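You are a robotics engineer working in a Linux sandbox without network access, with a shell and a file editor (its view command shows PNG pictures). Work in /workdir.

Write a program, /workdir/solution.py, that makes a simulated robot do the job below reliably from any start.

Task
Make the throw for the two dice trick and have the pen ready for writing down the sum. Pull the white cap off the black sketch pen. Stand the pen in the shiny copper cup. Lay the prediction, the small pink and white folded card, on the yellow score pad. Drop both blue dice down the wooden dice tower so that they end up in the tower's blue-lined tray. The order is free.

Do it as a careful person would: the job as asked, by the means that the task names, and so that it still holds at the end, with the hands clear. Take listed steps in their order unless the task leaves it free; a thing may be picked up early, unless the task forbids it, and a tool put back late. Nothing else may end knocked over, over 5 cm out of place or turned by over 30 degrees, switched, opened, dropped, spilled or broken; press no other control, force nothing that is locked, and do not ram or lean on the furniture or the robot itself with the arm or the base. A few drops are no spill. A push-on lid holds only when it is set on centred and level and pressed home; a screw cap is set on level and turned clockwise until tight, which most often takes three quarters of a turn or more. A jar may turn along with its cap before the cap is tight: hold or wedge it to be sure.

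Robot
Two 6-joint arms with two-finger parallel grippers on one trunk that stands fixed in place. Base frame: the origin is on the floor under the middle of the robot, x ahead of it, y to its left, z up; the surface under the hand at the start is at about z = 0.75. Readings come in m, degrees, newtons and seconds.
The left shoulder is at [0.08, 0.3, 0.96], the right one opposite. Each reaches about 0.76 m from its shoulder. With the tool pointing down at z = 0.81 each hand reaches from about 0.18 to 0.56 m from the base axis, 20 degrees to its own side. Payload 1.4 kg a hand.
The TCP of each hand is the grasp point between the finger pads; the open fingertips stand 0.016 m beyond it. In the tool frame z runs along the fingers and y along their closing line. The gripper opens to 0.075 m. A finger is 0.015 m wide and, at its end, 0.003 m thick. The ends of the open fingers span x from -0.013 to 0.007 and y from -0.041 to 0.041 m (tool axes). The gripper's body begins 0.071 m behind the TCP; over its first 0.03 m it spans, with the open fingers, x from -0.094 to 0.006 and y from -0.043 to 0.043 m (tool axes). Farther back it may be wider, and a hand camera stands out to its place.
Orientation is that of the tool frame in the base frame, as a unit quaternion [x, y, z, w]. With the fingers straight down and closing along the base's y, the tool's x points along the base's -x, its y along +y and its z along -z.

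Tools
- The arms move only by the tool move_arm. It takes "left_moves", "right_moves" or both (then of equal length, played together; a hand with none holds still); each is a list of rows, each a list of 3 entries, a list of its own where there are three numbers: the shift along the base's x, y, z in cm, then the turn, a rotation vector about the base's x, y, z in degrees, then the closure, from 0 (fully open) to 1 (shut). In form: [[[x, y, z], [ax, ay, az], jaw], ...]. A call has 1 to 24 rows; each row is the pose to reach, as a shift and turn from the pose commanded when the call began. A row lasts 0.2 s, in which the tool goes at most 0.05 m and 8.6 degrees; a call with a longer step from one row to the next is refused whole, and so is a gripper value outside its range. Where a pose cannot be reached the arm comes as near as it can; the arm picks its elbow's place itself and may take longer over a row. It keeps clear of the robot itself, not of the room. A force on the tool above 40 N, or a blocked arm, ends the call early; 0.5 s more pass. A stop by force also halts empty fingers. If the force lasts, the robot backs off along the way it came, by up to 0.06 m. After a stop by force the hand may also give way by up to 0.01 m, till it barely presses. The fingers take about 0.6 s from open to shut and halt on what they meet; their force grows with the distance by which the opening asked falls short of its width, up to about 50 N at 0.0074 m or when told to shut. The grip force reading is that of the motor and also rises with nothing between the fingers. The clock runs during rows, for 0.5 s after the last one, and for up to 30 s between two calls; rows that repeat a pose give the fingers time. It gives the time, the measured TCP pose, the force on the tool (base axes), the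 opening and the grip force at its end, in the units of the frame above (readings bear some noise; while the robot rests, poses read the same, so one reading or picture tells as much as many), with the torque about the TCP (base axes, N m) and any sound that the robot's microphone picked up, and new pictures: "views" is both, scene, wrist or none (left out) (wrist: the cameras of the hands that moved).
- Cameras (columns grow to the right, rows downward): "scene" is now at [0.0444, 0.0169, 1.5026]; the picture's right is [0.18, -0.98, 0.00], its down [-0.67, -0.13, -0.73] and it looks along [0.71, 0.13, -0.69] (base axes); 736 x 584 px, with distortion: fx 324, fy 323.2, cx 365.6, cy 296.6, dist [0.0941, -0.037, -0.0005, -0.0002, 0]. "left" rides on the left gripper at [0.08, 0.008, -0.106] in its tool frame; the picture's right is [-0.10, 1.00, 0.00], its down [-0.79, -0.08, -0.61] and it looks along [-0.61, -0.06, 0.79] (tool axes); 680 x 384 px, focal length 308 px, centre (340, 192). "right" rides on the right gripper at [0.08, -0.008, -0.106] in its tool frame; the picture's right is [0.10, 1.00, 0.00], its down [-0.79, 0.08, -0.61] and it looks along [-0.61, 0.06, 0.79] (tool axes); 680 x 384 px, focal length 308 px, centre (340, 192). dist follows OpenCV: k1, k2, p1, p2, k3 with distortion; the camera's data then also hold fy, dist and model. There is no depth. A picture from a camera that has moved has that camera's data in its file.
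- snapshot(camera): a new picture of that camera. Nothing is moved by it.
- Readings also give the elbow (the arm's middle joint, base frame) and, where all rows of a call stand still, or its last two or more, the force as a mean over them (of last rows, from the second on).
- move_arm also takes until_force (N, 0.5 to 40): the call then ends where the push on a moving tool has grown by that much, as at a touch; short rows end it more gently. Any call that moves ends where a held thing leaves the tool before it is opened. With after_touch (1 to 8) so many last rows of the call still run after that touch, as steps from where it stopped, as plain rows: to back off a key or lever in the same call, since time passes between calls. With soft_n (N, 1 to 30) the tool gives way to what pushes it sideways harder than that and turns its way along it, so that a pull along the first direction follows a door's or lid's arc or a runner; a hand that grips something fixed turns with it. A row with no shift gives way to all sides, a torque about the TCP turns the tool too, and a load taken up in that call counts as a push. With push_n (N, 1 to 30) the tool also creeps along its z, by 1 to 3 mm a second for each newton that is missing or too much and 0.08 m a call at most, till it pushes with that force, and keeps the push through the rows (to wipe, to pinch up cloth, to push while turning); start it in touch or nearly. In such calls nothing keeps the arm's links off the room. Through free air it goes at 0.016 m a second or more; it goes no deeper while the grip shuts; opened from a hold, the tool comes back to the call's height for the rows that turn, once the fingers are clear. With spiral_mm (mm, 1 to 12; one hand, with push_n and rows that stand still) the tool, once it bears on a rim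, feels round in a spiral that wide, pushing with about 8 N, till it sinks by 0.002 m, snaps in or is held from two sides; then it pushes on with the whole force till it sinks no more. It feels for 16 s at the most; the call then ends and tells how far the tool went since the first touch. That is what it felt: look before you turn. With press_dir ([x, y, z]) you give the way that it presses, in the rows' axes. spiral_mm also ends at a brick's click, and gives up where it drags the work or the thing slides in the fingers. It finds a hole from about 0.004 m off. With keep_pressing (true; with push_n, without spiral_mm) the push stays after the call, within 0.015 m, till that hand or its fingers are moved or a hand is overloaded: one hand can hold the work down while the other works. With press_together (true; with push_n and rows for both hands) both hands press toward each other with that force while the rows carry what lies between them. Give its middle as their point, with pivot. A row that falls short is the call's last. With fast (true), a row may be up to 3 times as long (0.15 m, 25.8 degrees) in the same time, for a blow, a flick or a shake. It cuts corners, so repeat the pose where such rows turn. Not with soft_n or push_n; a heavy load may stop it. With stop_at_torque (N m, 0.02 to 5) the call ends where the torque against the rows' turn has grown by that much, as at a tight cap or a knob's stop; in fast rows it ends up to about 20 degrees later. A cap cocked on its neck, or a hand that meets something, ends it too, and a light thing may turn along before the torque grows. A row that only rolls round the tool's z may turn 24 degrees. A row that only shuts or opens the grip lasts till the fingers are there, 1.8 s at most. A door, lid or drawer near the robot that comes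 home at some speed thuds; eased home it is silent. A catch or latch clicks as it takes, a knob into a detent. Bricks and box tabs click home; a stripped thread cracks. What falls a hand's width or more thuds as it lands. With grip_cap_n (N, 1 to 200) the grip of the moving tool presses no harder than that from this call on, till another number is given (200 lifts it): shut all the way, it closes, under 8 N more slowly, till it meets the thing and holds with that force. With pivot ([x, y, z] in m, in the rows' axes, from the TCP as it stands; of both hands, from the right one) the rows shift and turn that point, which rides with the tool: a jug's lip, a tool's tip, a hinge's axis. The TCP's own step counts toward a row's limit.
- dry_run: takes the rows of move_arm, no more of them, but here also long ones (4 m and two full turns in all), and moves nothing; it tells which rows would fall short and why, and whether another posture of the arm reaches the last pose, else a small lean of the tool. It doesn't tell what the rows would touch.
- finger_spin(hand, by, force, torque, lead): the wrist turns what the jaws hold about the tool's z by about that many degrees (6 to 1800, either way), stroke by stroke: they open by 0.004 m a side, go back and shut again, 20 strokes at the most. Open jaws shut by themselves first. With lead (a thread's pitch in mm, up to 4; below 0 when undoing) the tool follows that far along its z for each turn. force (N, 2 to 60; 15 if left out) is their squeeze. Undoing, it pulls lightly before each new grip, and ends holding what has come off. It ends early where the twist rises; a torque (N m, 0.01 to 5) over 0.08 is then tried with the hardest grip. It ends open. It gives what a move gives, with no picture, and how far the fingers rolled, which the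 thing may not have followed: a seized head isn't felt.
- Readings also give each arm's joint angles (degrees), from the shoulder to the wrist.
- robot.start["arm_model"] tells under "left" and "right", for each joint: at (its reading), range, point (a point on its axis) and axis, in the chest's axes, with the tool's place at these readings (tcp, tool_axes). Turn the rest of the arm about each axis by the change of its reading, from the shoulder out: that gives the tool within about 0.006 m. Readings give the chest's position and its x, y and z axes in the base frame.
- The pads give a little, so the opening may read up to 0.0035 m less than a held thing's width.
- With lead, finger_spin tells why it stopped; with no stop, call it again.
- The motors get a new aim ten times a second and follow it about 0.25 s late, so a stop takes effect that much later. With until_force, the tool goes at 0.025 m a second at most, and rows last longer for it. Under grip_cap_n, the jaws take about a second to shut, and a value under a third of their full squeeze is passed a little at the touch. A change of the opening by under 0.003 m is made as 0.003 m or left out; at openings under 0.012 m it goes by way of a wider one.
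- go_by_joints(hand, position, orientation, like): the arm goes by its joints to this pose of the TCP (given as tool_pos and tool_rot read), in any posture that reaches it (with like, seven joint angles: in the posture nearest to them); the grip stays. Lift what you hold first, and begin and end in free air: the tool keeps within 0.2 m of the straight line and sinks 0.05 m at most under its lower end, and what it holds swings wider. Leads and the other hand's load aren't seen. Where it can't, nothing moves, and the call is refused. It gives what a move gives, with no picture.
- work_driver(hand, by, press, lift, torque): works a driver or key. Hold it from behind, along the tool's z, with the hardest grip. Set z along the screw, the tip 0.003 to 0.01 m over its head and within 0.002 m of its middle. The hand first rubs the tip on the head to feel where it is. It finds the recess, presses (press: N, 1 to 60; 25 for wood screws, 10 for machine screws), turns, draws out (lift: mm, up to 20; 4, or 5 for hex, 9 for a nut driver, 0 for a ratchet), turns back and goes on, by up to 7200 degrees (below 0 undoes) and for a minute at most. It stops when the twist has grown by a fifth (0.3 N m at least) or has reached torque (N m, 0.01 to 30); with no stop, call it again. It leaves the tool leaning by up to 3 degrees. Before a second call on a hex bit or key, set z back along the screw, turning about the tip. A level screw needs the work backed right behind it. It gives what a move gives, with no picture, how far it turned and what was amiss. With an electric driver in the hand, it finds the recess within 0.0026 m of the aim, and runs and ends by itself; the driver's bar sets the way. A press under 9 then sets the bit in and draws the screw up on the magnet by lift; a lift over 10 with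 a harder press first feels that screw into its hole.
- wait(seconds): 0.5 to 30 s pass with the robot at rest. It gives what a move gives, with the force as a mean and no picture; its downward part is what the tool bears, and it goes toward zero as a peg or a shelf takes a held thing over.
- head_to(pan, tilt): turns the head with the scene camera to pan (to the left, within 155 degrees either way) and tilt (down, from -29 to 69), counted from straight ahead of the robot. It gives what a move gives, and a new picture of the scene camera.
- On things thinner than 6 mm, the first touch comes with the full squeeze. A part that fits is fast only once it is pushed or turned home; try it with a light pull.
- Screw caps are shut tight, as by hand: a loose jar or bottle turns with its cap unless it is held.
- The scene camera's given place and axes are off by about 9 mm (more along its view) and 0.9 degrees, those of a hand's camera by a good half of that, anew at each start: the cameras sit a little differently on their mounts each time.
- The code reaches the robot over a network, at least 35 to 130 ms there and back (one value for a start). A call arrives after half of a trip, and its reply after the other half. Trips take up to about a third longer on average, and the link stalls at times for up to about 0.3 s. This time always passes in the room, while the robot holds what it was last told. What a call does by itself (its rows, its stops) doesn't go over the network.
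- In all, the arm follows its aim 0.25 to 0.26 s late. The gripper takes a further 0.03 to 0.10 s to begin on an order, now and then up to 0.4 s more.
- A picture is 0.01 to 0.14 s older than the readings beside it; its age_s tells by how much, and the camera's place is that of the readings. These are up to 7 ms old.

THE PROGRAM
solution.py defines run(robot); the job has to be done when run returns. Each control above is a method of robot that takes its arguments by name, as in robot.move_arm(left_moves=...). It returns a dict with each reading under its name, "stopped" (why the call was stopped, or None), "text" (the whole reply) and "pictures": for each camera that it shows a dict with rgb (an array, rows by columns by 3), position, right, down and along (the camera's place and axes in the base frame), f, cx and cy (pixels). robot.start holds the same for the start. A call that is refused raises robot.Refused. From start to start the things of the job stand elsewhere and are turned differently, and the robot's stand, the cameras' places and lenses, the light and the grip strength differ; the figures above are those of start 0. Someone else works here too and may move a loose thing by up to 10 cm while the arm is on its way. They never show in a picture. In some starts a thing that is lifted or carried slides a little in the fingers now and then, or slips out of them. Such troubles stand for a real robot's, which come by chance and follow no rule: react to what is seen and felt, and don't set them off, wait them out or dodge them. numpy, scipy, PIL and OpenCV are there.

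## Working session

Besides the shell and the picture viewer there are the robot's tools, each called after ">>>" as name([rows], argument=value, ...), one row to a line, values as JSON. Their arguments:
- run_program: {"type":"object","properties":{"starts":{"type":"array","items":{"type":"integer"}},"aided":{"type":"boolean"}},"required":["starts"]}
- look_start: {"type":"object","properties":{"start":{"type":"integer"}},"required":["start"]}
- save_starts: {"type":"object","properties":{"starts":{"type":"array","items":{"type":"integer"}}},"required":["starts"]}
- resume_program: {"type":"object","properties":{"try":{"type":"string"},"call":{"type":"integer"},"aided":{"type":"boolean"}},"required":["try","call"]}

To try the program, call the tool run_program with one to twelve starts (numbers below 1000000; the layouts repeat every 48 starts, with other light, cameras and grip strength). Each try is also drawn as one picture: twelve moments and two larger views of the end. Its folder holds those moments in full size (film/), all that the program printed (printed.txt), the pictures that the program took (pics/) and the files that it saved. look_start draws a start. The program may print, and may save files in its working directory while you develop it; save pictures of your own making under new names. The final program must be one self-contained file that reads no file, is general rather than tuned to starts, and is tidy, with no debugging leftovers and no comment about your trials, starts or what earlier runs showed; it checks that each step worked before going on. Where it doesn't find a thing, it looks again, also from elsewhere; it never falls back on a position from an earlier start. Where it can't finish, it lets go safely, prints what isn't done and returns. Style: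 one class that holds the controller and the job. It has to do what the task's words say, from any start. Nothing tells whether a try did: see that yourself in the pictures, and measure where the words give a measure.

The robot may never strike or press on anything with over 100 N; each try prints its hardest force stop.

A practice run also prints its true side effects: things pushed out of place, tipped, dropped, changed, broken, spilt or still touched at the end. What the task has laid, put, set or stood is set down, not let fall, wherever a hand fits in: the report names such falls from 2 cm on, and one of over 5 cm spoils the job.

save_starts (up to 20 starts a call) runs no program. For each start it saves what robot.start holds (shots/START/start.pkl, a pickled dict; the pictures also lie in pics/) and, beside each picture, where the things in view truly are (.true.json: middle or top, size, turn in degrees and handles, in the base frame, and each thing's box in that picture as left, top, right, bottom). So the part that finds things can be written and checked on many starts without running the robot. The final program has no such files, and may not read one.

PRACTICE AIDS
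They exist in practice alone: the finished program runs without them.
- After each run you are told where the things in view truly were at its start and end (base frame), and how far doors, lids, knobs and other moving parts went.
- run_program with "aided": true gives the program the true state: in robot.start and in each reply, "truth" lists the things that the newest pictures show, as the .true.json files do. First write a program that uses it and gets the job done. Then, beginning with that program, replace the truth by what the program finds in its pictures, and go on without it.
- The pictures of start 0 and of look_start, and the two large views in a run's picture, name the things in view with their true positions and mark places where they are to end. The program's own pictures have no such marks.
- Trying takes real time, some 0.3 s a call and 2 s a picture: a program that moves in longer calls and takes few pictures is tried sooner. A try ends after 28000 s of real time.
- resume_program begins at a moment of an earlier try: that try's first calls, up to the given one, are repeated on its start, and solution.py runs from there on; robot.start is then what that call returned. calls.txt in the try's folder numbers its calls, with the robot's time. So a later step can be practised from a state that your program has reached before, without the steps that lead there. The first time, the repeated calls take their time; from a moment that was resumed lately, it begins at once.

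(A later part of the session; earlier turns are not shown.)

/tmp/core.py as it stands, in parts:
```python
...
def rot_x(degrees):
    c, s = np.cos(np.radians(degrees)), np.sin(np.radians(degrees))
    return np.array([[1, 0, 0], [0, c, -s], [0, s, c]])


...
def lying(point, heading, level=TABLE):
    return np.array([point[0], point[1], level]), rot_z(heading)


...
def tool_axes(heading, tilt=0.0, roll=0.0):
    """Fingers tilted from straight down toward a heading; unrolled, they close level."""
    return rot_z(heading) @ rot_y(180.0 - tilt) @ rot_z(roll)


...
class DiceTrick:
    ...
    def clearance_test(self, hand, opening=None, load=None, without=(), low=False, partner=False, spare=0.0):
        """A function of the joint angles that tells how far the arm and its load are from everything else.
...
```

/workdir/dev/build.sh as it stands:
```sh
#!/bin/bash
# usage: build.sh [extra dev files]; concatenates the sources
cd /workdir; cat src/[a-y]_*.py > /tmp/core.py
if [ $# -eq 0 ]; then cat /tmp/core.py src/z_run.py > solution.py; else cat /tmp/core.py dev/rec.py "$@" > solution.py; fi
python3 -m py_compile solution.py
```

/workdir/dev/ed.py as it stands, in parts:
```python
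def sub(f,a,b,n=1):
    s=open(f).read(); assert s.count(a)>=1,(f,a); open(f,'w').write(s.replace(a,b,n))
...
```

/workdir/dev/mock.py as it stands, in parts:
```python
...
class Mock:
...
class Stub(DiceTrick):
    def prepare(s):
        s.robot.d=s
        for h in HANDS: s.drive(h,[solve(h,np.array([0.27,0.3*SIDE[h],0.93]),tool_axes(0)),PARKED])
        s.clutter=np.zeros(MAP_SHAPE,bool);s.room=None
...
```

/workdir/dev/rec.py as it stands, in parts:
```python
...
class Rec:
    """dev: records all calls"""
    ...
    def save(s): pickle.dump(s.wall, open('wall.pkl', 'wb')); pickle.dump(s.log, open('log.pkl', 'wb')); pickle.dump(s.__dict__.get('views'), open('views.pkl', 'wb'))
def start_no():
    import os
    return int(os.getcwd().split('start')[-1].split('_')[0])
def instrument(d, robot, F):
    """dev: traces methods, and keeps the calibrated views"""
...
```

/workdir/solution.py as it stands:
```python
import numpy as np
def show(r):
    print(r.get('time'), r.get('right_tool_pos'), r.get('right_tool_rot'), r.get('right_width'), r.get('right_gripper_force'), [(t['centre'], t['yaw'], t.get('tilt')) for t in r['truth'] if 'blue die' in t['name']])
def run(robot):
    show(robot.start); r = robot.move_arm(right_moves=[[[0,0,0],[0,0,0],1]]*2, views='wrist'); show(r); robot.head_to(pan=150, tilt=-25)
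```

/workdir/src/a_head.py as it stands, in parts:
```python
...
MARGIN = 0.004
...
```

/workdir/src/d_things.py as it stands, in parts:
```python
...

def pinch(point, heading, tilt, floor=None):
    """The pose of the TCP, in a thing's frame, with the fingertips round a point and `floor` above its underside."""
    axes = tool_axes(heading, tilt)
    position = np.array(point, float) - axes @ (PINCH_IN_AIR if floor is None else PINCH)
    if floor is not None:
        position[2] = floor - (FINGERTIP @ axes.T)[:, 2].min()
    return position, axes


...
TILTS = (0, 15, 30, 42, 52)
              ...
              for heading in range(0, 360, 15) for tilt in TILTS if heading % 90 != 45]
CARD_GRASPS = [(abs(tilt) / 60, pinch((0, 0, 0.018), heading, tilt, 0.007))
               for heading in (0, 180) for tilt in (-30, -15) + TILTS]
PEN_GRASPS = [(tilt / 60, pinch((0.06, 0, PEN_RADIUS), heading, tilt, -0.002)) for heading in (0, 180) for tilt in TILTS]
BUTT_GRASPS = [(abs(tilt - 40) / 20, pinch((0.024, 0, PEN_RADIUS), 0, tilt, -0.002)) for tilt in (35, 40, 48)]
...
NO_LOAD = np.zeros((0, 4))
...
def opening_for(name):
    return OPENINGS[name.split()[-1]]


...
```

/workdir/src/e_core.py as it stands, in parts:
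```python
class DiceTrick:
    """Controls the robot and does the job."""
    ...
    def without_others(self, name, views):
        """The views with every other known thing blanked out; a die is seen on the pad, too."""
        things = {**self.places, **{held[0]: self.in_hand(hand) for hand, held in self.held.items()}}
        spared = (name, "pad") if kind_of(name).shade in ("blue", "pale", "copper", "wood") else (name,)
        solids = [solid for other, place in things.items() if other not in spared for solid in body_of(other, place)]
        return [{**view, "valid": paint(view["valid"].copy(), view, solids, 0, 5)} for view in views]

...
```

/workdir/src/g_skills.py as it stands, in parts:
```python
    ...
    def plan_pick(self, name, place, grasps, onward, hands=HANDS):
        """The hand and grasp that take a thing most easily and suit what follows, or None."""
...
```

```bash
cd /workdir; cat src/f_motion.py
```

```text
    # ------------------------------------------------------------------------ motion

    def obstacles(self, without=()):
        solids = [solid for name, place in self.places.items() if name not in without for solid in bounds(name, place)]
        if "cup" in self.places and self.delivered["cup"] and "left" not in self.held:
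            solids.append((placed(self.places["cup"], 0.1 * UP), np.eye(3), 0.02 * UP, 0.055))
        return solids

    def clearance_test(self, hand, opening=None, load=None, without=(), low=False, partner=False, spare=0.0):
        """A function of the joint angles that tells how far the arm and its load are from everything else.

        With `low` the fingertips and the load may touch the table; `spare` is taken off the distance.
        """
        if load is None:
            load = load_spheres(*self.held[hand]) if hand in self.held else NO_LOAD
        on_hand = np.vstack([hand_spheres(self.opening(hand) if opening is None else opening, self.mount(hand)), load])
        allowed = 0.03 * low * ((np.hypot(on_hand[:, 0], on_hand[:, 2]) < 0.016) | (on_hand[:, 3] < 0.0015))
        solids, clutter = self.obstacles(without) + TRUNK, map_distance(self.clutter)
        other = HANDS[hand == "left"]
        beside = arm_spheres(other, self.joints(other), hand_spheres(self.opening(other), self.mount(other)))

        def clearance(joints):
            spheres = arm_spheres(hand, joints, on_hand)
            centres, heights = spheres[:, :3], spheres[:, 2] - TABLE
            gaps = [solid_distance(solid, centres) - MARGIN for solid in solids]
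            gaps.append(np.hypot(clutter[map_cells(centres)], np.maximum(heights - CLUTTER_HEIGHT, 0)))
            gaps.append(heights + np.pad(allowed, (0, len(spheres) - len(allowed))))
            if partner:
                gaps.append((cdist(centres, beside[:, :3]) - beside[:, 3]).min(axis=1))
            return float((np.min(gaps, axis=0) - spheres[:, 3]).min()) - spare

        return clearance

    def easiest(self, hand, options, clearance, rise=HOVER):
        """Of (cost, pose) options, the one that the hand takes most easily from above, with its cost."""
        best = np.inf, None
        varied = [(cost + self.random.uniform(0, 0.4 * self.setbacks), pose) for cost, pose in options]
        for cost, pose in sorted(varied, key=first):
            if cost < best[0]:
                best = min(best, (cost + hardship(hand, pose, clearance, rise), pose), key=first)
        return best

    def route(self, hand, goal, growth):
        """Joint waypoints from here to a goal that keep clear of everything, or None.

        Near its ends the route may be as tight as they are; from there the gap has to widen at a rate of `growth`.
        """
        start, clearance = self.joints(hand), self.clearance_test(hand, partner=True)
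        ends = [(forward(hand, joints), clearance(joints)) for joints in (start, goal)]

        def is_free(joints):
            position = forward(hand, joints)[0]
            need = min(gap - 0.003 + growth * length(position - pose[0]) for pose, gap in ends)
            return clearance(joints) > min(need, 0.03)

        nodes = [start, goal]
        for ((position, axes), _), rise, back in product(ends, (0.04, 0.1), (0.0, 0.05, 0.12)):
            nodes.append(solve(hand, position + rise * UP - back * axes[:, 2], axes))
        for extra in (0, 40, 150):
            for _ in range(extra):
                bearing, out, height, tilt, roll = self.random.uniform([-80, 0.2, 0.9, 0, -90], [50, 0.55, 1.15, 80, 90])
                bearing *= -SIDE[hand]
                position = np.r_[(arm_base(hand) + out * rot_z(bearing)[:, 0])[:2], height]
                nodes.append(solve(hand, position, tool_axes(bearing, tilt, roll * (1 - tilt / 90))))
            nodes = nodes[:2] + [joints for joints in nodes[2:] if joints is not None and is_free(joints)]
            costs, checked = cdist(nodes * JOINT_SWEEP, nodes * JOINT_SWEEP) + 0.02, set()
            while np.isfinite((search := dijkstra(costs, indices=1, return_predecessors=True))[0][0]):
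                order = [0]
                while order[-1] != 1:
                    order.append(search[1][order[-1]])
                for i, j in zip(order, order[1:]):
                    if (i, j) not in checked:
                        steps = np.linspace(nodes[i], nodes[j], int(costs[i, j] / 0.012) + 2)[1:-1]
                        if not all(map(is_free, self.random.permutation(steps))):
                            costs[i, j] = costs[j, i] = 0
                            break
                        checked.add((i, j))
                else:
                    return [nodes[i] for i in order[1:]]
        return None

    def send(self, hand, aims, **options):
        """One call of the robot, with a row for each set of joint aims."""
        position, axes = forward(hand, self.aim[hand])
        rows = [[(100 * (to - position)).tolist(), turn_between(axes, turned).tolist(), self.closure[hand]]
                for to, turned in (forward(hand, aim) for aim in aims)]
        self.reading = self.robot.move_arm(**{hand + "_moves": rows}, **options)
        self.aim[hand] = self.read_joints(hand) if self.reading["stopped"] else aims[-1]
        return self.reading["stopped"]

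    def drive(self, hand, waypoints, pace=1.0, **options):
        """Follows true joint waypoints, with a lead against friction; returns why it was stopped, if it was."""
        path, aims, way = [self.read_joints(hand)], [self.aim[hand]], np.zeros(6)
        for joints in waypoints:
            joints = joints - self.offsets(hand, joints)
            count = int(np.abs(joints - path[-1]).max() / 1.5) + 1
            moving = np.abs(joints - path[-1]) > 0.04
            way = np.where(moving, np.sign(joints - path[-1]), way)
            lead = np.where(moving, way * JOINT_FRICTION, aims[-1] - path[-1])
            path += list(np.linspace(path[-1], joints, count + 1)[1:])
            aims += [joints + lead for joints in path[-count:]]
        poses = [forward(hand, aim) for aim in aims]
        efforts = np.cumsum([0] + [max(length(b[0] - a[0]) / 0.04, length(turn_between(a[1], b[1])) / 7.5,
                                       np.abs(step).max() / 7.0, 1e-6) / pace
                                   for a, b, step in zip(poses, poses[1:], np.diff(aims, axis=0))])
        left = np.r_[0, 0.02, 0.1, 0.35, np.arange(0.9, efforts[-1])]
        stations = efforts[-1] - left[left < efforts[-1]][::-1]
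        rows = np.stack([np.interp(stations, efforts, column) for column in np.transpose(aims)], axis=1)
        for part in np.array_split(rows, (len(rows) + 23) // 24):
            if stopped := self.send(hand, part, **options):
                return stopped
        return None

    def follow(self, hand, waypoints, pace=1.0):
        if stopped := self.drive(hand, waypoints, pace):
            raise RuntimeError(f"the {hand} arm was stopped: {stopped}")

    def glide(self, hand, pose, pace=0.5, settle=False):
        """Moves the TCP straight to a pose; with `settle`, corrects what friction leaves of the way."""
        position, axes = self.pose(hand)
        turn = turn_between(axes, pose[1])
        shares = np.linspace(0, 1, int(length(pose[0] - position) / 0.015) + 2)[1:]
        waypoints = [inverse(hand, position + share * (pose[0] - position), rot_vector(share * turn) @ axes) for share in shares]
        if any(joints is None for joints in waypoints):
            raise RuntimeError(f"the {hand} arm can't reach")
        self.follow(hand, waypoints, pace)
        for _ in range(2 * settle):
            if length(self.pose(hand)[0] - pose[0]) > 0.0018:
                self.follow(hand, waypoints[-1:], pace)

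    def cross(self, hand, goal):
        """Goes to joint angles by a free route."""
        waypoints = self.route(hand, goal, 0.25) or self.route(hand, goal, 0.05)
        if waypoints is None:
            raise RuntimeError(f"the {hand} arm finds no free way")
        self.play[hand] = np.zeros(6)
        self.follow(hand, waypoints)

    def park(self, hand):
        if np.abs(self.joints(hand) - PARKED).max() > 8:
            self.cross(hand, PARKED)

    def travel(self, hand, pose):
        """Goes to a pose of the TCP; the other arm makes room unless it holds something."""
        other = HANDS[hand == "left"]
        if other not in self.held:
            self.park(other)
        goal = solve(hand, *pose)
        if goal is None:
            raise RuntimeError(f"the {hand} arm can't reach")
        self.cross(hand, goal)

    def grip(self, hand, opening):
        """Opens or shuts the fingers and returns the opening that they reach."""
        self.closure[hand] = float(np.clip(1 - opening / FULL_OPENING, 0, 1))
        self.send(hand, [self.aim[hand]] * 2)
        return self.opening(hand)
```

```bash
cd /workdir; cat src/g_skills.py src/z_run.py
```

```text
    # ------------------------------------------------------------------------ picking and placing

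    def plan_pick(self, name, place, grasps, onward, hands=HANDS):
        """The hand and grasp that take a thing most easily and suit what follows, or None."""
        options = []
        for hand in hands:
            clearance = self.clearance_test(hand, opening_for(name), NO_LOAD, [name], low=True)
            options += [(cost + self.random.uniform(0, 0.4 * self.setbacks) +
                         hardship(hand, chain(place, grasp), clearance, HOVER), hand, grasp) for cost, grasp in grasps]
        lowest, plan = np.inf, None
        for cost, hand, grasp in sorted(options, key=first):
            if cost < lowest and (total := cost + onward(hand, grasp)[0]) < lowest:
                lowest, plan = total, (hand, grasp)
        return plan

    def inspect(self, name):
        """Takes a close look at a thing and returns the views."""
        point = middle_of(name, self.places[name])
        for hand in sorted(HANDS, key=lambda hand: range_from(hand, point)):
            if self.go_to_see(hand, point):
                return self.watch(hand, name, turns=range(0, kind_of(name).period, 90)) or self.doubt(name)
        return []

    def confirm(self, target, point, view, test):
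        """Tells whether a test holds for the head's view or, failing that, for a close look at a point of a target."""
        if target not in self.places:
            return False
        if test(view):
            return True
        point = placed(self.places[target], point)
        hand = nearer_hand(point)
        if not self.go_to_see(hand, point):
            return False
        view = self.look(hand)
        self.locate(target, [view])
        return test(view)

    def close_on(self, hand, name, pose):
        """Comes down the last bit onto a pose, shuts the fingers and checks what they hold."""
        self.glide(hand, pose, 0.25)
        least, most = HELD_WIDTHS[name.split()[-1]]
        if not least <= self.grip(hand, 0.0) <= most:
            self.grip(hand, opening_for(name))
            self.glide(hand, raised(pose, HOVER))
            raise RuntimeError(f"the {hand} hand missed the {name}")

    def pick_up(self, name, grasps, hand, grasp):
        planned = chain(self.places[name], grasp)
        self.grip(hand, opening_for(name))
        self.travel(hand, raised(planned, HOVER))
        self.watch(hand, name)
        poses = [(cost, chain(self.places[name], other)) for cost, other in grasps if abs(other[1][2, 2] - grasp[1][2, 2]) < 0.01]
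        options = [(cost + turn / 15, pose) for cost, pose in poses
                   if (turn := length(turn_between(planned[1], pose[1]))) < 25 and length(pose[0] - planned[0]) < 0.025]
        pose = self.easiest(hand, options, self.clearance_test(hand, without=[name], low=True, spare=-MARGIN), 0.03)[1]
        if pose is None:
            raise RuntimeError(f"the {name} has been moved")
        self.glide(hand, raised(pose, 0.04))
        self.glide(hand, raised(pose, 0.015), settle=True)
        if not self.has_stayed(hand, name):
            raise RuntimeError(f"the {name} has been moved")
        self.close_on(hand, name, pose)
        self.held[hand] = name, chain(undo(self.places.pop(name)), pose)
        self.glide(hand, raised(pose, HOVER))

    def check_hold(self, hand):
        """The name of what a hand holds; raises where it has slipped out."""
        if not self.holds(hand):
            raise RuntimeError(f"the {self.held[hand][0]} has slipped out of the {hand} hand")
        return self.held[hand][0]

    def plan_put(self, hand, name, grasp, places, without=()):
        """Of (cost, place) options for a held thing, the easiest: its cost and the pose of the TCP."""
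        clearance = self.clearance_test(hand, opening_for(name), load_spheres(name, grasp), [name, *without], low=True,
                                        partner=HANDS[hand == "left"] in self.held)
        return self.easiest(hand, [(cost, chain(place, grasp)) for cost, place in places], clearance)

    def release(self, hand, pose, rise=HOVER, opening=None):
        """Lowers the held thing till the TCP has a pose, lets go of it and backs off upward."""
        self.glide(hand, pose, 0.25)
        name = self.check_hold(hand)
        self.places[name] = self.in_hand(hand)
        del self.held[hand]
        self.grip(hand, opening or opening_for(name))
        self.glide(hand, raised(pose, rise))

    def free_places(self, name, near, headings):
        """Costs and places on the bare table for a thing, the nearer to a point the cheaper."""
        size = np.ptp(np.vstack(kind_of(name).body), axis=0).max() / 2
        spots = map_points(np.argwhere((self.room > size + 0.025)[::12, ::12]) * 12)
        spots = sorted(spots, key=lambda spot: length(spot[:2] - near[:2]))[:60]
        return [(12 * length(spot[:2] - near[:2]) + ramp(self.room[map_cells(spot)][0], size + 0.07, size),
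                 lying(spot - rot_z(heading) @ kind_of(name).mark.mean(axis=0), heading))
                for spot in spots for heading in headings]

    def set_down(self, hand, places):
        """Sets the held thing down at the easiest of (cost, place) options, as low as the hand can get."""
        poses = (self.plan_put(hand, *self.held[hand], [(cost, raised(place, rise)) for cost, place in places])[1]
                 for rise in (0.001, 0.004, 0.01, 0.018))
        pose = next((pose for pose in poses if pose is not None), None)
        if pose is None:
            raise RuntimeError(f"the {hand} hand finds no room for the {self.held[hand][0]}")
        self.travel(hand, raised(pose, HOVER))
        self.look(hand)
        self.glide(hand, raised(pose, 0.015), settle=True)
        self.release(hand, pose)

    def shift(self, name, grasps, headings, is_handy):
        """Moves a thing to a free place from where the job can be done with it."""
        places = []
        for cost, place in sorted(self.free_places(name, np.array([0.4, 0.0]), headings), key=first)[:150]:
            if len(places) < 12 and is_handy(place):
                places.append((cost, place))
        plan = self.plan_pick(name, self.places[name], grasps, lambda hand, grasp: self.plan_put(hand, name, grasp, places))
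        if plan is not None:
            self.pick_up(name, grasps, *plan)
            self.set_down(plan[0], places)
        return plan is not None

    def bring_to(self, hand, target, plan, rise=HOVER):
        """Carries the held thing over a target, which a look from there confirms; returns the pose to release it."""
        for _ in range(4):
            pose, before = plan()[1], middle_of(target, self.places[target])
            if pose is None:
                break
            self.travel(hand, raised(pose, rise))
            self.watch(hand, target)
            moved = middle_of(target, self.places[target]) - before
            if length(moved) < 0.015:
                pose = pose[0] + moved, pose[1]
                self.glide(hand, raised(pose, rise), settle=True)
                self.glide(hand, raised(pose, 0.012), settle=True)
                if self.has_stayed(hand, target):
                    return pose
                self.glide(hand, raised(pose, rise))
        raise RuntimeError(f"the {hand} hand can't get to the {target}")

    # ------------------------------------------------------------------------ the dice

    def plan_drop(self, hand):
        """The die is let go as near over the top baffle's end as the hand gets, so that it comes out slowly."""
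        options = []
        for fall, swing, tilt in product((0.036, 0.043, 0.055, 0.07), range(-40, 41, 10), range(20, 91, 5)):
            point = placed(self.places["tower"], BAFFLE_END + fall * UP)
            axes = tool_axes(bearing_from(hand, point) + swing, tilt)
            options.append((250 * (fall - 0.036) + abs(swing) / 40 + abs(tilt - 40) / 40, (point - axes @ PINCH, axes)))
        return self.easiest(hand, options, self.clearance_test(hand, DROP_OPENING, NO_LOAD, spare=0.003))

    def plan_rake(self, hand, name, stroke):
        top = placed(self.places[name], DIE * UP)
        clearance = self.clearance_test(hand, 0.0, without=[name], low=True)
        options = []
        for swing, tilt, roll in product(range(-50, 51, 10), range(47, 75, 3), (90, -90)):
            heading = bearing_from(hand, top) + swing
            axes = tool_axes(heading, tilt, roll)
            pose = top + rot_z(heading) @ RAKE_TIP - axes @ FINGERTIP.mean(axis=0), axes
            options.append((tilt / 30 + abs(swing) / 20 + hardship(hand, drawn_back(pose, stroke), clearance, 0.04), pose))
        return self.easiest(hand, options, clearance, 0.03)

    def rake(self, name):
        """Draws a die that is out of reach nearer, with the shut fingers on its top."""
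        top = placed(self.places[name], DIE * UP)
        _, pose, hand, stroke = min(((cost - 50 * stroke, pose, hand, stroke) for hand, stroke in product(HANDS, STROKES)
                                     for cost, pose in [self.plan_rake(hand, name, stroke)]), key=first)
        if pose is None:
            raise RuntimeError(f"no hand reaches the {name}")
        self.grip(hand, 0.0)
        self.travel(hand, raised(pose, 0.03))
        self.watch(hand, name)
        moved = placed(self.places[name], DIE * UP) - top
        if length(moved) > 0.015:
            raise RuntimeError(f"the {name} has been moved")
        start = pose[0] + moved, pose[1]
        end = drawn_back(start, stroke)
        self.glide(hand, raised(start, 0.018), settle=True)
        for station in (start, end, raised(end, 0.04)):
            self.glide(hand, station, 0.25)

    def throw_die(self):
        self.need("tower")
        if not any(name in self.places for name in DICE):
            self.need(DICE[0])
        name = min((name for name in DICE if name in self.places), key=lambda name: self.places[name][0][0])
        self.inspect(name)
        drops = {hand: self.plan_drop(hand) for hand in HANDS}

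        def plan(place):
            return self.plan_pick(name, place, DIE_GRASPS, lambda hand, _: drops[hand])

        if (found := plan(self.places[name])) is None:
            if not self.shift(name, DIE_GRASPS, range(0, 360, 30), plan):
                self.rake(name)
            return
        hand = found[0]
        self.pick_up(name, DIE_GRASPS, *found)
        self.release(hand, self.bring_to(hand, "tower", lambda: self.plan_drop(hand)), opening=DROP_OPENING)
        del self.places[name]
        self.delivered["tower"] += 1

    def count_dice(self, view):
        """How many dice a view shows in the tray."""
        tray = paint(np.zeros_like(view["valid"]), view, [placed(self.places["tower"], LINING)], 1, 6)
        view = {**view, "valid": view["valid"] * tray * (colour(view, "blue") > 0.5)}
        for count in range(len(DICE)):
            quality, place = max(find("throw", [view], self.work_area, 2), key=first, default=(0, None))
            if quality < KINDS["throw"].least:
                return count
            paint(view["valid"], view, body_of("throw", place), 0, 3)
        return len(DICE)

    def dice_are_thrown(self, view):
        return (self.delivered["tower"] >= len(DICE) and not any(name in self.places for name in DICE) and
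                self.confirm("tower", LINING.mean(axis=0), view, lambda view: self.count_dice(view) == len(DICE)))

    # ------------------------------------------------------------------------ the card

    def plan_laying(self, hand, grasp):
        pad = self.places["pad"][0]
        inward = rot_z(bearing_from(hand, pad))[:, 0]
        level = TABLE + PAD_HEIGHT + 0.002
        places = [(80 * short, lying(pad - short * inward, heading, level))
                  for short in (0.0, 0.01, 0.02) for heading in range(0, 360, 15)]
        return self.plan_put(hand, "card", grasp, places, ["pad"])

    def lay_card(self):
        self.need("pad", "card")
        self.inspect("card")

        def plan(place):
            return self.plan_pick("card", place, CARD_GRASPS, self.plan_laying)

        if (found := plan(self.places["card"])) is None:
            if not self.shift("card", CARD_GRASPS, range(0, 360, 45), plan):
                raise RuntimeError("no hand can take the card")
            return
        hand = found[0]
        self.pick_up("card", CARD_GRASPS, *found)
        self.release(hand, self.bring_to(hand, "pad", lambda: self.plan_laying(hand, self.held[hand][1])))
        self.delivered["pad"] += 1

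    def share_covered(self, view):
        """The share of the pad's middle that doesn't have the yellow of its paper."""
        middle = placed(self.places["pad"], block(np.array(PAD_HALF) - 0.014, PAD_HEIGHT, PAD_HEIGHT))
        middle = paint(np.zeros_like(view["valid"]), view, [middle], 1) * view["valid"] > 0
        if middle.sum() < 100:
            return 0.0
        yellow, light = (view["warm"] - view["red"])[middle], view["light"][middle]
        return float(((yellow < np.median(yellow) - 0.1) | ((yellow < 0.1) & (light < 0.88 * np.median(light)))).mean())

    def card_is_laid(self, view):
        return self.delivered["pad"] > 0 and self.confirm("pad", PAD_HEIGHT * UP, view, lambda view: self.share_covered(view) > 0.08)

    # ------------------------------------------------------------------------ the pen

    def plan_meeting(self, name, grasp):
        """Where the right hand best holds the pen out to the left one: the cost and the pose of its TCP."""
        clearance = self.clearance_test("left", opening_for(name), NO_LOAD, [name])
        pulled = CAP_GRASP[0] + [PULLS[0], 0, 0], CAP_GRASP[1]
        options = []
        for x, y, height, heading in product((0.33, 0.37, 0.41), (-0.08, -0.03), (0.05, 0.085, 0.12), (90, 70, 110)):
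            place = lying((x, y), heading, TABLE + height)
            cost = 20 * height + abs(heading - 90) / 40 + 10 * abs(x - 0.37) + ramp(self.room[map_cells(place[0])][0], 0.08, 0)
            cost += sum(hardship("left", chain(place, other), clearance, 0.04) for other in (pulled, TIP_GRASP))
            options.append((cost, chain(place, grasp)))
        return self.easiest("right", options, self.clearance_test("right", 0.01, load_spheres(name, grasp), [name]), 0.04)

    def take_from_right(self, name, grasp):
        """The left hand grips a part of the pen that the right one holds out."""
        self.grip("left", opening_for(name))
        self.travel("left", raised(chain(self.in_hand("right"), grasp), 0.04))
        self.look("left")
        pose = chain(self.in_hand("right"), grasp)
        self.glide("left", raised(pose, 0.015), settle=True)
        self.close_on("left", name, pose)
        return pose

    def pull_cap(self, home):
        """The left hand pulls the cap off the pen in the right one and sets it down near a point."""
        position, axes = self.take_from_right("cap", CAP_GRASP)
        along = self.in_hand("right")[1][:, 0]

        def are_apart():
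            return (self.pose("left")[0] - chain(self.in_hand("right"), CAP_GRASP)[0]) @ along > CAP_LENGTH + 0.01

        self.capped = False
        self.held = {"left": ("cap", chain(undo(CAP_SEAT), CAP_GRASP)), "right": ("barrel", self.held["right"][1])}
        for pull in PULLS:
            if all(map(self.holds, HANDS)) and not are_apart():
                with suppress(RuntimeError):
                    self.glide("left", (position + pull * along, axes), 0.2)
        if not self.holds("right"):
            self.held["left"] = "pen", CAP_GRASP
        elif not are_apart():
            del self.held["left"]
        if not (all(map(self.holds, HANDS)) and are_apart()):
            raise RuntimeError("the cap hasn't come off in the hand")
        self.set_down("left", self.free_places("cap", home, range(0, 360, 20)))

    def find_pen(self):
        """Takes a close look at the pen, sees whether it wears its cap and returns its name."""
        name = "pen" if self.capped else "barrel"
        self.need("cup", name)
        views = self.inspect(name)
        if views and not self.capped:
            place = self.places[name]
            place = fit_place("pen", views, middle_of(name, place), heading_of(place[1][:, 0]) + np.array([0, 180]))[1]
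            if likeness("cap", chain(place, CAP_SEAT), views) > 0.4:
                self.capped, name = True, "pen"
                self.places = {other: self.places[other] for other in self.places if other not in ("barrel", "cap")}
                self.note(name, place)
        return name

    def plan_standing(self, grasp):
        floor = placed(self.places["cup"], (CUP_FLOOR + 0.008) * UP)
        options = [(abs(lean) / 10, chain((floor - CAP_RADIUS * axes[:, 2], axes), grasp))
                   for heading, lean in product(range(0, 360, 20), (0, 8, -8)) for axes in [rot_z(heading) @ rot_y(lean - 90)]]
        return self.easiest("left", options, self.clearance_test("left", 0.02, NO_LOAD), CUP_HEIGHT + 0.015)

    def stand_pen(self):
        name = self.find_pen()
        home = placed(self.places[name], CAP_ON.mean(axis=0))

        def plan(place):
            return self.plan_pick(name, place, BUTT_GRASPS, lambda *_: (0.0, None), ["right"])

        if (found := plan(self.places[name])) is None:
            if not self.shift(name, PEN_GRASPS, (90, 60), plan):
                raise RuntimeError("no hand can take the pen")
            return
        self.pick_up(name, BUTT_GRASPS, *found)
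        pose = self.plan_meeting(*self.held["right"])[1]
        if pose is None:
            raise RuntimeError("the hands have no room to meet")
        self.travel("right", pose)
        self.look("right")
        if self.capped:
            self.pull_cap(home)
        self.take_from_right("barrel", TIP_GRASP)
        self.held = {"left": ("barrel", TIP_GRASP)}
        self.grip("right", opening_for("barrel"))
        position, axes = self.pose("right")
        self.glide("right", (position - 0.07 * self.in_hand("left")[1][:, 0] + 0.04 * UP, axes))
        rise = CUP_HEIGHT + 0.015
        self.release("left", self.bring_to("left", "cup", lambda: self.plan_standing(TIP_GRASP), rise), rise)
        del self.places["barrel"]
        self.delivered["cup"] += 1

    def standing_likeness(self, view):
        """How well a line, greyer than the copper or darker than the table, fits a pen that stands or leans in the cup."""
        cup = self.places["cup"]
        rim = project(view, placed(cup, ring(CUP_RIM, CUP_HEIGHT))).astype(np.int32)
        valid = cv2.polylines(view["valid"].copy(), [rim], True, 0, 8)
        weights = np.dstack([valid, paint(0.5 * valid, view, body_of("cup", cup), 0, 3)])
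        image = np.dstack([view["red"], np.log(view["light"])])

        def fit(heading, out, lean):
            along = (rot_z(heading) @ rot_y(lean))[:, 2]
            at_rim = placed(cup, CUP_HEIGHT * UP) + out * rot_z(heading)[:, 0]
            across = np.cross(along, at_rim - view["at"]) / length(at_rim - view["at"])
            if length(across) < 0.4:
                return 0.0
            line, aside = at_rim + np.outer(np.linspace(-0.05, 0.035, 24), along), 2.2 * PEN_RADIUS * across / length(across)
            middle, *sides = (sample(image, project(view, points)) for points in (line, line + aside, line - aside))
            depth = (np.minimum(*sides) - middle) * sample(weights, project(view, line))
            return float(ramp(depth.max(axis=1), 0.1, 0.25).mean())

        stances = [(0.002, 0), (0.006, 0), (0.012, 0)] + [(CUP_RIM - PEN_RADIUS, lean) for lean in (14, 24, 34)]
        rough = sorted(product(range(0, 360, 6), stances), key=lambda option: -fit(option[0], *option[1]))
        return max(climb(lambda stance: fit(*stance), (heading, *stance), (3, 0.002, 3), 2)[0] for heading, stance in rough[:3])

    def pen_is_stood(self, view):
        return (self.delivered["cup"] > 0 and
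                self.confirm("cup", CUP_HEIGHT * UP, view, lambda view: self.standing_likeness(view) > 0.5))

    # ------------------------------------------------------------------------ the job

    def clear_up(self):
        """Frees the hands from wherever a step was broken off, and sets down what they hold."""
        self.reading = self.robot.wait(seconds=1.0)
        self.held = {hand: held for hand, held in self.held.items() if self.holds(hand)}
        for hand in HANDS:
            if hand not in self.held and self.closure[hand] > 0.9:
                self.grip(hand, 0.04)
            pose = self.pose(hand)
            if pose[0][2] < TABLE + HOVER + 0.02 and solve(hand, *raised(pose, 0.04)) is not None:
                self.glide(hand, raised(pose, 0.04))
        for hand, (name, _) in list(self.held.items()):
            self.set_down(hand, self.free_places(name, np.array([0.42, 0.05 * SIDE[hand]]), range(0, 360, 30)))

    def attempt(self, action):
        """Tells whether an action ran to its end; where it didn't, says why."""
        try:
            action()
        except (RuntimeError, self.robot.Refused) as trouble:
            print("Setback:", trouble)
            self.setbacks += 1
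            return False
        return True

    def recover(self):
        if not any(self.attempt(self.clear_up) for _ in range(3)):
            for hand in list(self.held):
                del self.held[hand]
                self.grip(hand, FULL_OPENING)

    def advance(self):
        """Checks the parts of the job in turn and works on the first open one that isn't given up."""
        view = self.survey()
        for part, (is_done, step) in self.parts.items():
            self.part, self.setbacks = part, self.past_setbacks[part]
            self.done[part] = is_done(view)
            if not self.done[part] and self.setbacks < MOST_SETBACKS:
                return step()
        self.part = None

    def run(self):
        if not self.attempt(self.prepare):
            self.recover()
        for _ in range(MOST_STEPS):
            if not self.attempt(self.advance):
                self.recover()
            elif self.part is None:
                break
            self.past_setbacks[self.part] = self.setbacks
        for hand in HANDS:
            self.attempt(lambda: self.park(hand))
        for part in self.parts:
            print("Done:" if self.done.get(part) else "NOT done:", part)


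def run(robot):
    DiceTrick(robot).run()
```

```bash
cd /workdir; cat dev/ed.py; cat dev/mock.py; cat dev/exp8.py; cat dev/rec.py; cat dev/lg.sh; cat dev/v.py
```

```text
def sub(f,a,b,n=1):
    s=open(f).read(); assert s.count(a)>=1,(f,a); open(f,'w').write(s.replace(a,b,n))
def swap(f,a,b,new):
    s=open(f).read();i=s.index(a);j=s.index(b,i+1) if b else len(s);open(f,'w').write(s[:i]+new+s[j:])
A,B,C,D,E,F,G=['/workdir/src/'+x for x in 'a_head.py b_geom.py c_vision.py d_things.py e_core.py f_motion.py g_skills.py'.split()]
"""usage: mock.py seed0 seed1 [mode] ; kinematic mock with stubbed vision. mode: m=moves, s=slips, v=verbose"""
exec(open('/workdir/dev/t_find.py').read().split("if __name__")[0])
exec(open('/workdir/dev/rec.py').read())
import io,contextlib
START=pickle.load(open('/workdir/shots/1/start.pkl','rb'))
WID={'die':.017,'card':.008,'pen':.0067,'barrel':.0067,'cap':.0086}
class Mock:
    class Refused(Exception): pass
    def __init__(s,layout,rng,mode):
        s.start=START;s.rng=rng;s.mode=mode;s.t=0;s.log=[0];s.hits=Counter();s.notes=[]
        s.q={h:np.delete(np.array(START[h+'_joint angles'],float),2) for h in HANDS};s.cmd={h:forward(h,s.q[h]) for h in HANDS}
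        s.w={h:.075 for h in HANDS};s.P={k:tplaces(layout,k)[0] for k in('tower','cup','pad','pen','card')}
        s.P['a die'],s.P['b die']=tplaces(layout,'die');s.H={};s.got=Counter();s.moves=2*('m' in mode);s.slips=1*('s' in mode)
    def reading(s,stopped=None):
        r={'stopped':stopped,'pictures':START['pictures'],'time':s.t};s.log.append(0)
        for h in HANDS: r[h+'_joint angles']=np.insert(s.q[h],2,0);r[h+'_width']=s.w[h];r[h+'_force']=0
        return r
    def wait(s,seconds): s.t+=seconds;return s.reading()
    def land(s,h):
        n,g=s.H.pop(h);p=chain(forward(h,s.q[h]),undo(g))
        if any(m==n for m,_ in s.H.values()): return
        m=middle_of(n,p);k=n.split()[-1]
        if k=='die' and m[2]>.955 and abs(placed(undo(s.P['tower']),m)[:2]-[0,SHAFT_MIDDLE]).max()<.035: s.got['tower']+=1
        elif k=='card' and length((m-s.P['pad'][0])[:2])<.04: s.got['pad']+=1
        elif k=='barrel' and p[1][2,0]>.8 and length((m-s.P['cup'][0])[:2])<.03: s.got['cup']+=1
        else:
            if p[0][2]>.77: s.notes.append(f'fall {n} {p[0][2]-.75:.2f}')
            hd=heading_of(p[1][:,0]);q=lying(m-rot_z(hd)@kind_of(n).mark.mean(0),hd);s.P[n]=q
            if p[0][2]>.79: s.displace(n,.03,.1)
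    def displace(s,n,a,b):
        for _ in range(200):
            old=s.P[n];m=middle_of(n,old)+s.rng.uniform(a,b)*rot_z(s.rng.uniform(0,360))[:,0];hd=heading_of(old[1][:,0])+s.rng.uniform(-35,35)
            q=lying(m-rot_z(hd)@kind_of(n).mark.mean(0),hd);pts=np.vstack(body_of(n,q)+[middle_of(n,q)[None]])
            if .3<m[0] and range_from(nearer_hand(m),m)<.72 and abs(m[1])<.47 and all(solid_distance(so,pts).min()>.015 for o in s.P if o!=n for so in bounds(o,s.P[o])):
                s.P[n]=q;s.notes.append(f'moved {n} {m[:2].round(2)}');return
    def move_arm(s,left_moves=None,right_moves=None,views=None):
        h='left' if left_moves else 'right';rows=left_moves or right_moves;p0,a0=s.cmd[h];assert 0<len(rows)<=24
        prev=s.cmd[h];s.t+=.5
        for sh,tu,j in rows:
            c=(p0+np.array(sh)/100,rot_vector(np.array(tu,float))@a0);s.t+=.2
            if length(c[0]-prev[0])>.05 or length(turn_between(prev[1],c[1]))>8.6: raise s.Refused('step')
            prev=s.cmd[h]=c;aim=inverse(h,*c)
            if aim is None: s.hits['unreach']+=1;continue
            before=forward(h,s.q[h]);s.q[h]=np.clip(s.q[h],aim-JOINT_FRICTION,aim+JOINT_FRICTION);pose=forward(h,s.q[h])
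            tip=placed(pose,PINCH);want=.075*(1-j)
            if want>.02 and h in s.H: s.land(h)
            if j==1 and s.w[h]>.02:
                held={n:chain(forward(o,s.q[o]),undo(g)) for o,(n,g) in s.H.items()}
                for n,p in {**s.P,**held}.items():
                    if n.split()[-1] in WID and min(solid_distance(so,tip[None])[0] for so in bounds(n,p))<.006:
                        s.P.pop(n,None);g=chain(undo(p),pose)
                        if n=='pen' and n in held: s.H['right']=('barrel',s.H['right'][1]);n,g='cap',chain(undo(CAP_SEAT),g)
                        s.H[h]=(n,g);break
            s.w[h]=WID[s.H[h][0].split()[-1]] if h in s.H else want
            sp=arm_spheres(h,s.q[h],hand_spheres(s.w[h],s.d.mount(h)));o=HANDS[h=='left']
            for n,p in list(s.P.items()):
                gap=min((solid_distance(so,sp[:,:3])-sp[:,3]).min() for so in bounds(n,p))
                if n.endswith('die') and j==1 and h not in s.H and gap<.004: s.P[n]=(p[0]+(pose[0]-before[0])*[1,1,0],p[1])
                elif gap<-.002 and not(n=='card' and s.w[h]>.02): s.hits[f"{n}#{len(s.log)}"]+=1
                if s.moves and n!='tower' and length(tip-middle_of(n,p))<.09 and pose[0][2]<before[0][2]-.003 and s.rng.random()<.05 and length((tip-middle_of(n,p))[:2])<.06: s.moves-=1;s.displace(n,.07,.1)
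            so=arm_spheres(o,s.q[o],hand_spheres(s.w[o],s.d.mount(o)))
            if (cdist(sp[:,:3],so[:,:3])-sp[:,3:]-so[:,3]).min()<0: s.hits['partner']+=1
            if (sp[:,2]-sp[:,3]).min()<.742: s.hits['table']+=1
            if s.slips and h in s.H and pose[0][2]>.79 and s.rng.random()<.008: s.slips-=1;s.land(h);s.w[h]=0;return s.reading('left the tool')
        return s.reading()
class Stub(DiceTrick):
    def prepare(s):
        s.robot.d=s
        for h in HANDS: s.drive(h,[solve(h,np.array([0.27,0.3*SIDE[h],0.93]),tool_axes(0)),PARKED])
        s.clutter=np.zeros(MAP_SHAPE,bool);s.room=None
    def look(s,h,calibrate=True): s.send(h,[s.aim[h]]*2);return {}
    def look_ahead(s): return {}
    def truth(s,n):
        P=s.robot.P
        if n in DICE:
            c=[p for k,p in P.items() if k.endswith('die') and not any(o in DICE and o!=n and length(q[0]-p[0])<.012 for o,q in s.places.items())]
            return min(c,key=lambda p:length(p[0]-s.places[n][0]) if n in s.places else 0,default=None)
        return P.get(n) or (P.get('pen') if n=='barrel' else None)
    def without_others(s,n,v): return []
    def locate(s,n,views,turns=0):
        p=s.truth(n)
        if p is not None: s.places[n]=(p[0]+s.robot.rng.normal(0,.0007,3)*[1,1,0],p[1])
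        return p is not None
    def watch(s,h,n,calibrate=True,turns=0):
        s.look(h)
        for o in list(s.places): s.locate(o,[])
        return [{}] if s.locate(n,[]) else s.doubt(n)
    def survey(s):
        for h in HANDS: s.park(h)
        s.places={}
        for n in("tower","cup","pad",*DICE,*(["pen"] if s.capped else ["barrel","cap"]),"card"): s.locate(n,[])
        taken=np.zeros(MAP_SHAPE,bool);P=map_points(np.argwhere(~taken))+0.001*UP
        for so in s.obstacles(): taken|=(solid_distance(so,P)<0.002).reshape(MAP_SHAPE)
        taken|=((P[:,0]<.27)|(P[:,0]>.85)|(abs(P[:,1])>.5)).reshape(MAP_SHAPE);s.room=map_distance(taken);return {}
    def count_dice(s,v): return s.robot.got['tower']
    def share_covered(s,v): return s.robot.got['pad']
    def standing_likeness(s,v): return s.robot.got['cup']
    def refit_held(s,*a,**k): pass
def fit_place(n,v,m,h): return 0,M.P.get('pen') or lying(m,0)
def likeness(*a): return float('pen' in M.P)
if __name__=='__main__':
  mode=(sys.argv+[''])[3]
  for seed in range(int(sys.argv[1]),int(sys.argv[2])):
    M=Mock(seed%20,np.random.default_rng(seed),mode);d=Stub(M);out=io.StringIO()
    if 'v' in mode: instrument(d,M,sys.stdout)
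    with contextlib.redirect_stdout(out): d.run()
    ok=[M.got[k] for k in('tower','pad','cup')]==[2,1,1];S=Counter(l[9:] for l in out.getvalue().splitlines() if l.startswith('Setb'))
    if not ok or M.hits or 'q' not in mode: print(seed,'ok' if ok else 'FAIL',f'{M.t:.0f}s',dict(M.hits) or '',dict(S) or '',*M.notes,flush=True)
def run(robot):
    robot = Rec(robot); LOGF = open('dev.txt', 'w')
    d = DiceTrick(robot); instrument(d, robot, LOGF)
    try:
        d.run()
        LOGF.write('FINAL LOOKS\n')
        for n, p, t in (('tower', LINING.mean(axis=0), d.count_dice), ('pad', PAD_HEIGHT*UP, d.share_covered), ('cup', CUP_HEIGHT*UP, d.standing_likeness)):
            d.confirm(n, p, None, lambda v: v is not None and t(v))
        for h in HANDS: d.park(h)
    except Exception:
        LOGF.write(traceback.format_exc()); print(traceback.format_exc()[-300:])
    finally:
        robot.save(); LOGF.close()


import pickle, sys, time, json, traceback
np.set_printoptions(precision=4, suppress=True, linewidth=200)
class Rec:
    """dev: records all calls"""
    def __init__(s, robot):
        s._r = robot; s.wall = []; s.start = robot.start; s.Refused = robot.Refused; s.log = [('start', {}, robot.start)]
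    def __getattr__(s, n):
        f = getattr(s._r, n)
        def g(**k):
            t0 = time.time()
            try: r = f(**k)
            except s._r.Refused as e:
                s.log.append((n, k, {'refused': str(e)})); raise
            s.log.append((n, k, r)); s.wall.append((t0, time.time())); return r
        return g
    def save(s): pickle.dump(s.wall, open('wall.pkl', 'wb')); pickle.dump(s.log, open('log.pkl', 'wb')); pickle.dump(s.__dict__.get('views'), open('views.pkl', 'wb'))
def start_no():
    import os
    return int(os.getcwd().split('start')[-1].split('_')[0])
def instrument(d, robot, F):
    """dev: traces methods, and keeps the calibrated views"""
    import functools
    depth = [0]; robot.views = []
    def short(x):
        if isinstance(x, dict) and 'lens' in x: return f"view{x.get('call')}" + ''
        if isinstance(x, tuple) and len(x) == 2 and isinstance(x[1], np.ndarray) and x[1].shape == (3, 3):
            z = x[1][:, 2]
            return f"{(x[0]*1e3).round().astype(int).tolist()}" + (f"h{heading_of(x[1][:, 0]):.0f}" if z[2] > .99 else f"h{heading_of(x[1][:, 1])-90:.0f}t{np.degrees(np.arccos(np.clip(-z[2], -1, 1))):.0f}")
        if isinstance(x, (list, tuple)): return '[' + ','.join(map(short, x)) + ']' if len(x) < 4 else f'[{len(x)}]'
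        if isinstance(x, np.ndarray): return str(x.round(3).tolist())
        if isinstance(x, float): return f'{x:.4g}'
        return '' if callable(x) or isinstance(x, range) else str(x)
    def wrapm(n):
        f = getattr(d, n)
        @functools.wraps(f)
        def g(*a, **k):
            c0 = len(robot.log); t0 = time.process_time(); depth[0] += 1
            if n in BIG: F.write(' '*depth[0] + f"> {n} {' '.join(map(short, a))} #{c0}\n")
            try: r = f(*a, **k)
            finally: depth[0] -= 1
            ex = ''
            if n in ('hand_view', 'look_ahead') and r:
                r['call'] = len(robot.log)-1 if d.reading is not robot.start else 0
                robot.views.append(dict(call=r['call'], cam=a[0] if a else 'scene', at=r['at'], axes=r['axes'], valid=np.packbits(r['valid'] > 0), places=dict(d.places), held=dict(d.held), poses={h: d.pose(h) for h in HANDS}))
                if n == 'look_ahead': return r
                ex = f"play {d.play[a[0]].round(1).tolist()}"
            if n == 'locate': ex = (short(d.places[a[0]]) if a[0] in d.places else '-') + (f" q={likeness(a[0], d.places[a[0]], d.without_others(a[0], a[1])):.2f}" if a[0] in d.places and a[1] else '')
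            if n in ('glide', 'travel'): ex = f"err {((d.pose(a[0])[0]-a[1][0])*1e3).round(1).tolist()} F {d.reading[a[0]+'_force']}"
            if n not in BIG: F.write(' '*depth[0] + f" {n} {' '.join(map(short, a))} -> {short(r) if r is not None else ''} {ex} #{len(robot.log)-1} {time.process_time()-t0:.1f}s\n"); F.flush()
            return r
        setattr(d, n, g)
    BIG = [n for n in 'survey inspect pick_up close_on release set_down shift bring_to rake throw_die lay_card stand_pen pull_cap take_from_right clear_up need find_pen'.split() if hasattr(d, n)]
    att = d.attempt
    def attempt(action):
        def g():
            try: action()
            except Exception as e: F.write(f'TROUBLE {e} #{len(robot.log)-1}\n'); raise
        return att(g)
    d.attempt = attempt
    for n in BIG + [n for n in 'hand_view look_ahead locate glide travel grip plan_pick plan_meeting count_dice refit_held share_covered standing_likeness'.split() if hasattr(d, n)]: wrapm(n)
    d.parts = {k: tuple(getattr(d, f.__name__) for f in v) for k, v in d.parts.items()}
#!/bin/bash
# usage: lg.sh run from_pattern [n] ; the trace without the surveys' details
f=$(ls -d /workdir/runs/$1*/dev.txt | head -1)
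awk -v p="$2" 'index($0,p){on=1} on' $f | awk '/> survey/{s=1; print; next} s&&/^  (locate|glide|travel)/{next} {s=0; print}' | grep -v "plan_pick.*#[0-9]* 0.[0-9]s$" | sed 's/ play .*\] #/ #/; s/ [0-9.]*s$//' | cut -c1-140 | head -${3:-80}
"""usage: v.py run call[:colour[:thing]] ... ; shows pictures with models; importable"""
exec(open('/workdir/dev/load.py').read().split('RUNS=')[0]);exec('def undist'+open('/workdir/dev/load.py').read().split('def undist')[1])
def RUN(run):
    run=os.path.basename(glob.glob(f'/workdir/runs/{run}*')[0]);return LOG(run),pickle.load(open(f'/workdir/runs/{run}/views.pkl','rb'))
def VIEW(L,V,c,cam=None):
    v=[v for v in V if v['call']==c and cam in(None,v['cam'])][0];p=L[c][2]['pictures'][v['cam']];z=2 if v['cam']=='scene' else 1
    w=make_view(p,z);w.update(v);w['valid']=np.unpackbits(v['valid'])[:w['red'].size].reshape(w['red'].shape).astype(np.float32);w['rgb']=undist(p,z);return w
def things(w):
    return {**w['places'],**{n:chain(w['poses'][h],undo(g)) for h,(n,g) in w['held'].items()}}
def draw(w,col=None,focus=None,models=True,zoom=1):
    im=bgr(w) if not col else cv2.cvtColor((np.clip(colour(w,col),0,1)*255).astype(np.uint8),cv2.COLOR_GRAY2BGR)
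    im=cv2.resize(im,None,fx=zoom,fy=zoom,interpolation=cv2.INTER_CUBIC)
    if models:
        cv2.drawContours(im,cv2.findContours(cv2.resize(w['valid'],None,fx=zoom,fy=zoom).astype(np.uint8),cv2.RETR_LIST,cv2.CHAIN_APPROX_SIMPLE)[0],-1,(255,128,0),1)
        for n,p in things(w).items():
            for so in body_of(n,p):
                if ((so-w['at'])@w['axes'][2]).min()>0.01: cv2.polylines(im,[cv2.convexHull(((project(w,so)+.5)*zoom).astype(np.int32))],True,(0,255,0),1)
    if focus or w['cam']=='scene':
        c=project(w,middle_of(focus,things(w)[focus]) if focus else np.array([.5,.05,.78]));im=crop(im,c*zoom,680,384)
    cv2.putText(im,f"{w['call']} {w['cam']}",(5,15),0,.5,(0,255,255));return im
def tr(r,names):
    return [(t['name'][-8:],t.get('centre'),t.get('yaw'),t.get('tilt'),t.get('now')) for t in r.get('truth',[]) if any(n in t['name'] for n in names)]
if __name__=='__main__':
    L,V=RUN(sys.argv[1]);ims=[]
    for a in sys.argv[2:]:
        a=(a.split(':')+['','',''])[:4];ims.append(draw(VIEW(L,V,int(a[0])),a[1].strip('-'),a[2].replace('_',' '),a[1]!='-',float(a[3] or 1)))
    montage(ims,'view/a.png',2)
```

```bash
cd /workdir; cp -r src /tmp/src_bak1; python3 - <<'E'
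exec(open('dev/ed.py').read())
sub(G,'''        options = []
        for hand in hands:
            clearance = self.clearance_test(hand, opening_for(name), NO_LOAD, [name], low=True)
''','''        options, spare = [], -min(0.002 * self.setbacks, MARGIN)
        for hand in hands:
            clearance = self.clearance_test(hand, opening_for(name), NO_LOAD, [name], low=True, spare=spare)
''')
sub(D,'''def pinch(point, heading, tilt, floor=None):
    """The pose of the TCP, in a thing's frame, with the fingertips round a point and `floor` above its underside."""
    axes = tool_axes(heading, tilt)
''','''def pinch(point, heading, tilt, floor=None, lean=0.0):
    """The pose of the TCP, in a thing's frame, with the fingertips round a point and `floor` above its underside."""
    axes = rot_x(lean) @ tool_axes(heading, tilt)
''')
sub(D,'''CARD_GRASPS = [(abs(tilt) / 60, pinch((0, 0, 0.018), heading, tilt, 0.007))
               for heading in (0, 180) for tilt in (-30, -15) + TILTS]
''','''CARD_GRASPS = [(abs(tilt) / 60 + abs(lean) / 3, pinch((0, 0, 0.018), heading, tilt, 0.007 + abs(lean) / 5000, lean))
               for heading in (0, 180) for tilt in (-30, -15) + TILTS for lean in (0, -15, 15, -28, 28)]
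''')
sub(E,'''"""The views with every other known thing blanked out; a die is seen on the pad, too."""''','''"""The views with every other known thing blanked out; the pad only where it could be mistaken for this one."""''')
E
dev/build.sh; export OMP_NUM_THREADS=1; timeout 500 python3 dev/mock.py 13 14 m; cat > /tmp/t.py <<'E'
import sys
sys.argv=['x','0','0']; exec(open('/workdir/dev/mock.py').read().split("if __name__=='__main__':\n  mode")[0])
M=Mock(0,np.random.default_rng(0),'');d=Stub(M);d.prepare();d.places={}
for r in (.5,.53,.56,.59,.62,.65):
    row=[]
    for hd in range(0,360,15):
        p=lying((.06+r,.3),hd)
        pl=d.plan_pick('card',p,CARD_GRASPS,lambda *a:(0,None),['left'])
        if pl is None: row.append('  .')
        else:
            row.append('%3d'%round(np.degrees(np.arcsin(pl[1][1][2,1]))))
    print(r,' '.join(row))
E
python3 /tmp/t.py
```

```text
13 ok 288s   moved pad [0.65 0.11] moved cup [0.31 0.17]
0.5   0   0   0   0   0   0   0   0   0   0   0   0   0   0   0   0   0   0   0   0   0   0   0   0
0.53   0   0   0   0   0   0 -15   0   0   0   0   0   0   0   0   0   0   0  15   0   0   0   0   0
0.56   0   0   0   0   0 -15 -15  15   0   0   0   0   0   0   0   0   0 -15  15  15   0   0   0   0
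0.59   0   0   0   0   0 -15  28  15   0   0   0   0   0   0   0   0   0 -15  28  15   0   0   0   0
0.62   0   0   0   0 -15 -28 -28  28  15   0   0   0   0   0   0   0 -15 -28 -28  28  15   0   0   0
0.65   0   0   0 -15 -15 -28   .  28  15  15   0   0   0   0   0 -15 -15 -28   .  28  15  15   0   0
```

```bash
cd /workdir; cat > dev/exp12.py <<'E'
def run(robot):
    global CARD_GRASPS
    robot = Rec(robot); LOGF = open('dev.txt', 'w')
    lean = (-15, 15, -28, 28)[start_no() // 48 % 4]
    CARD_GRASPS = [(abs(tilt) / 60, pinch((0, 0, 0.018), heading, tilt, 0.007 + abs(lean) / 5000, lean))
                   for heading in (0, 180) for tilt in (-30, -15) + TILTS]
    print('lean', lean)
    d = DiceTrick(robot); instrument(d, robot, LOGF)
    d.parts = {k: v for k, v in d.parts.items() if 'card' in k}
    try:
        d.run()
    except Exception:
        LOGF.write(traceback.format_exc()); print(traceback.format_exc()[-300:])
    finally:
        robot.save(); LOGF.close()
E
dev/build.sh dev/exp12.py; df -h /workdir | tail -1; du -sh runs
```

```text
/dev/vda        252G  6.0G   76G   8% /
3.9G	runs
```

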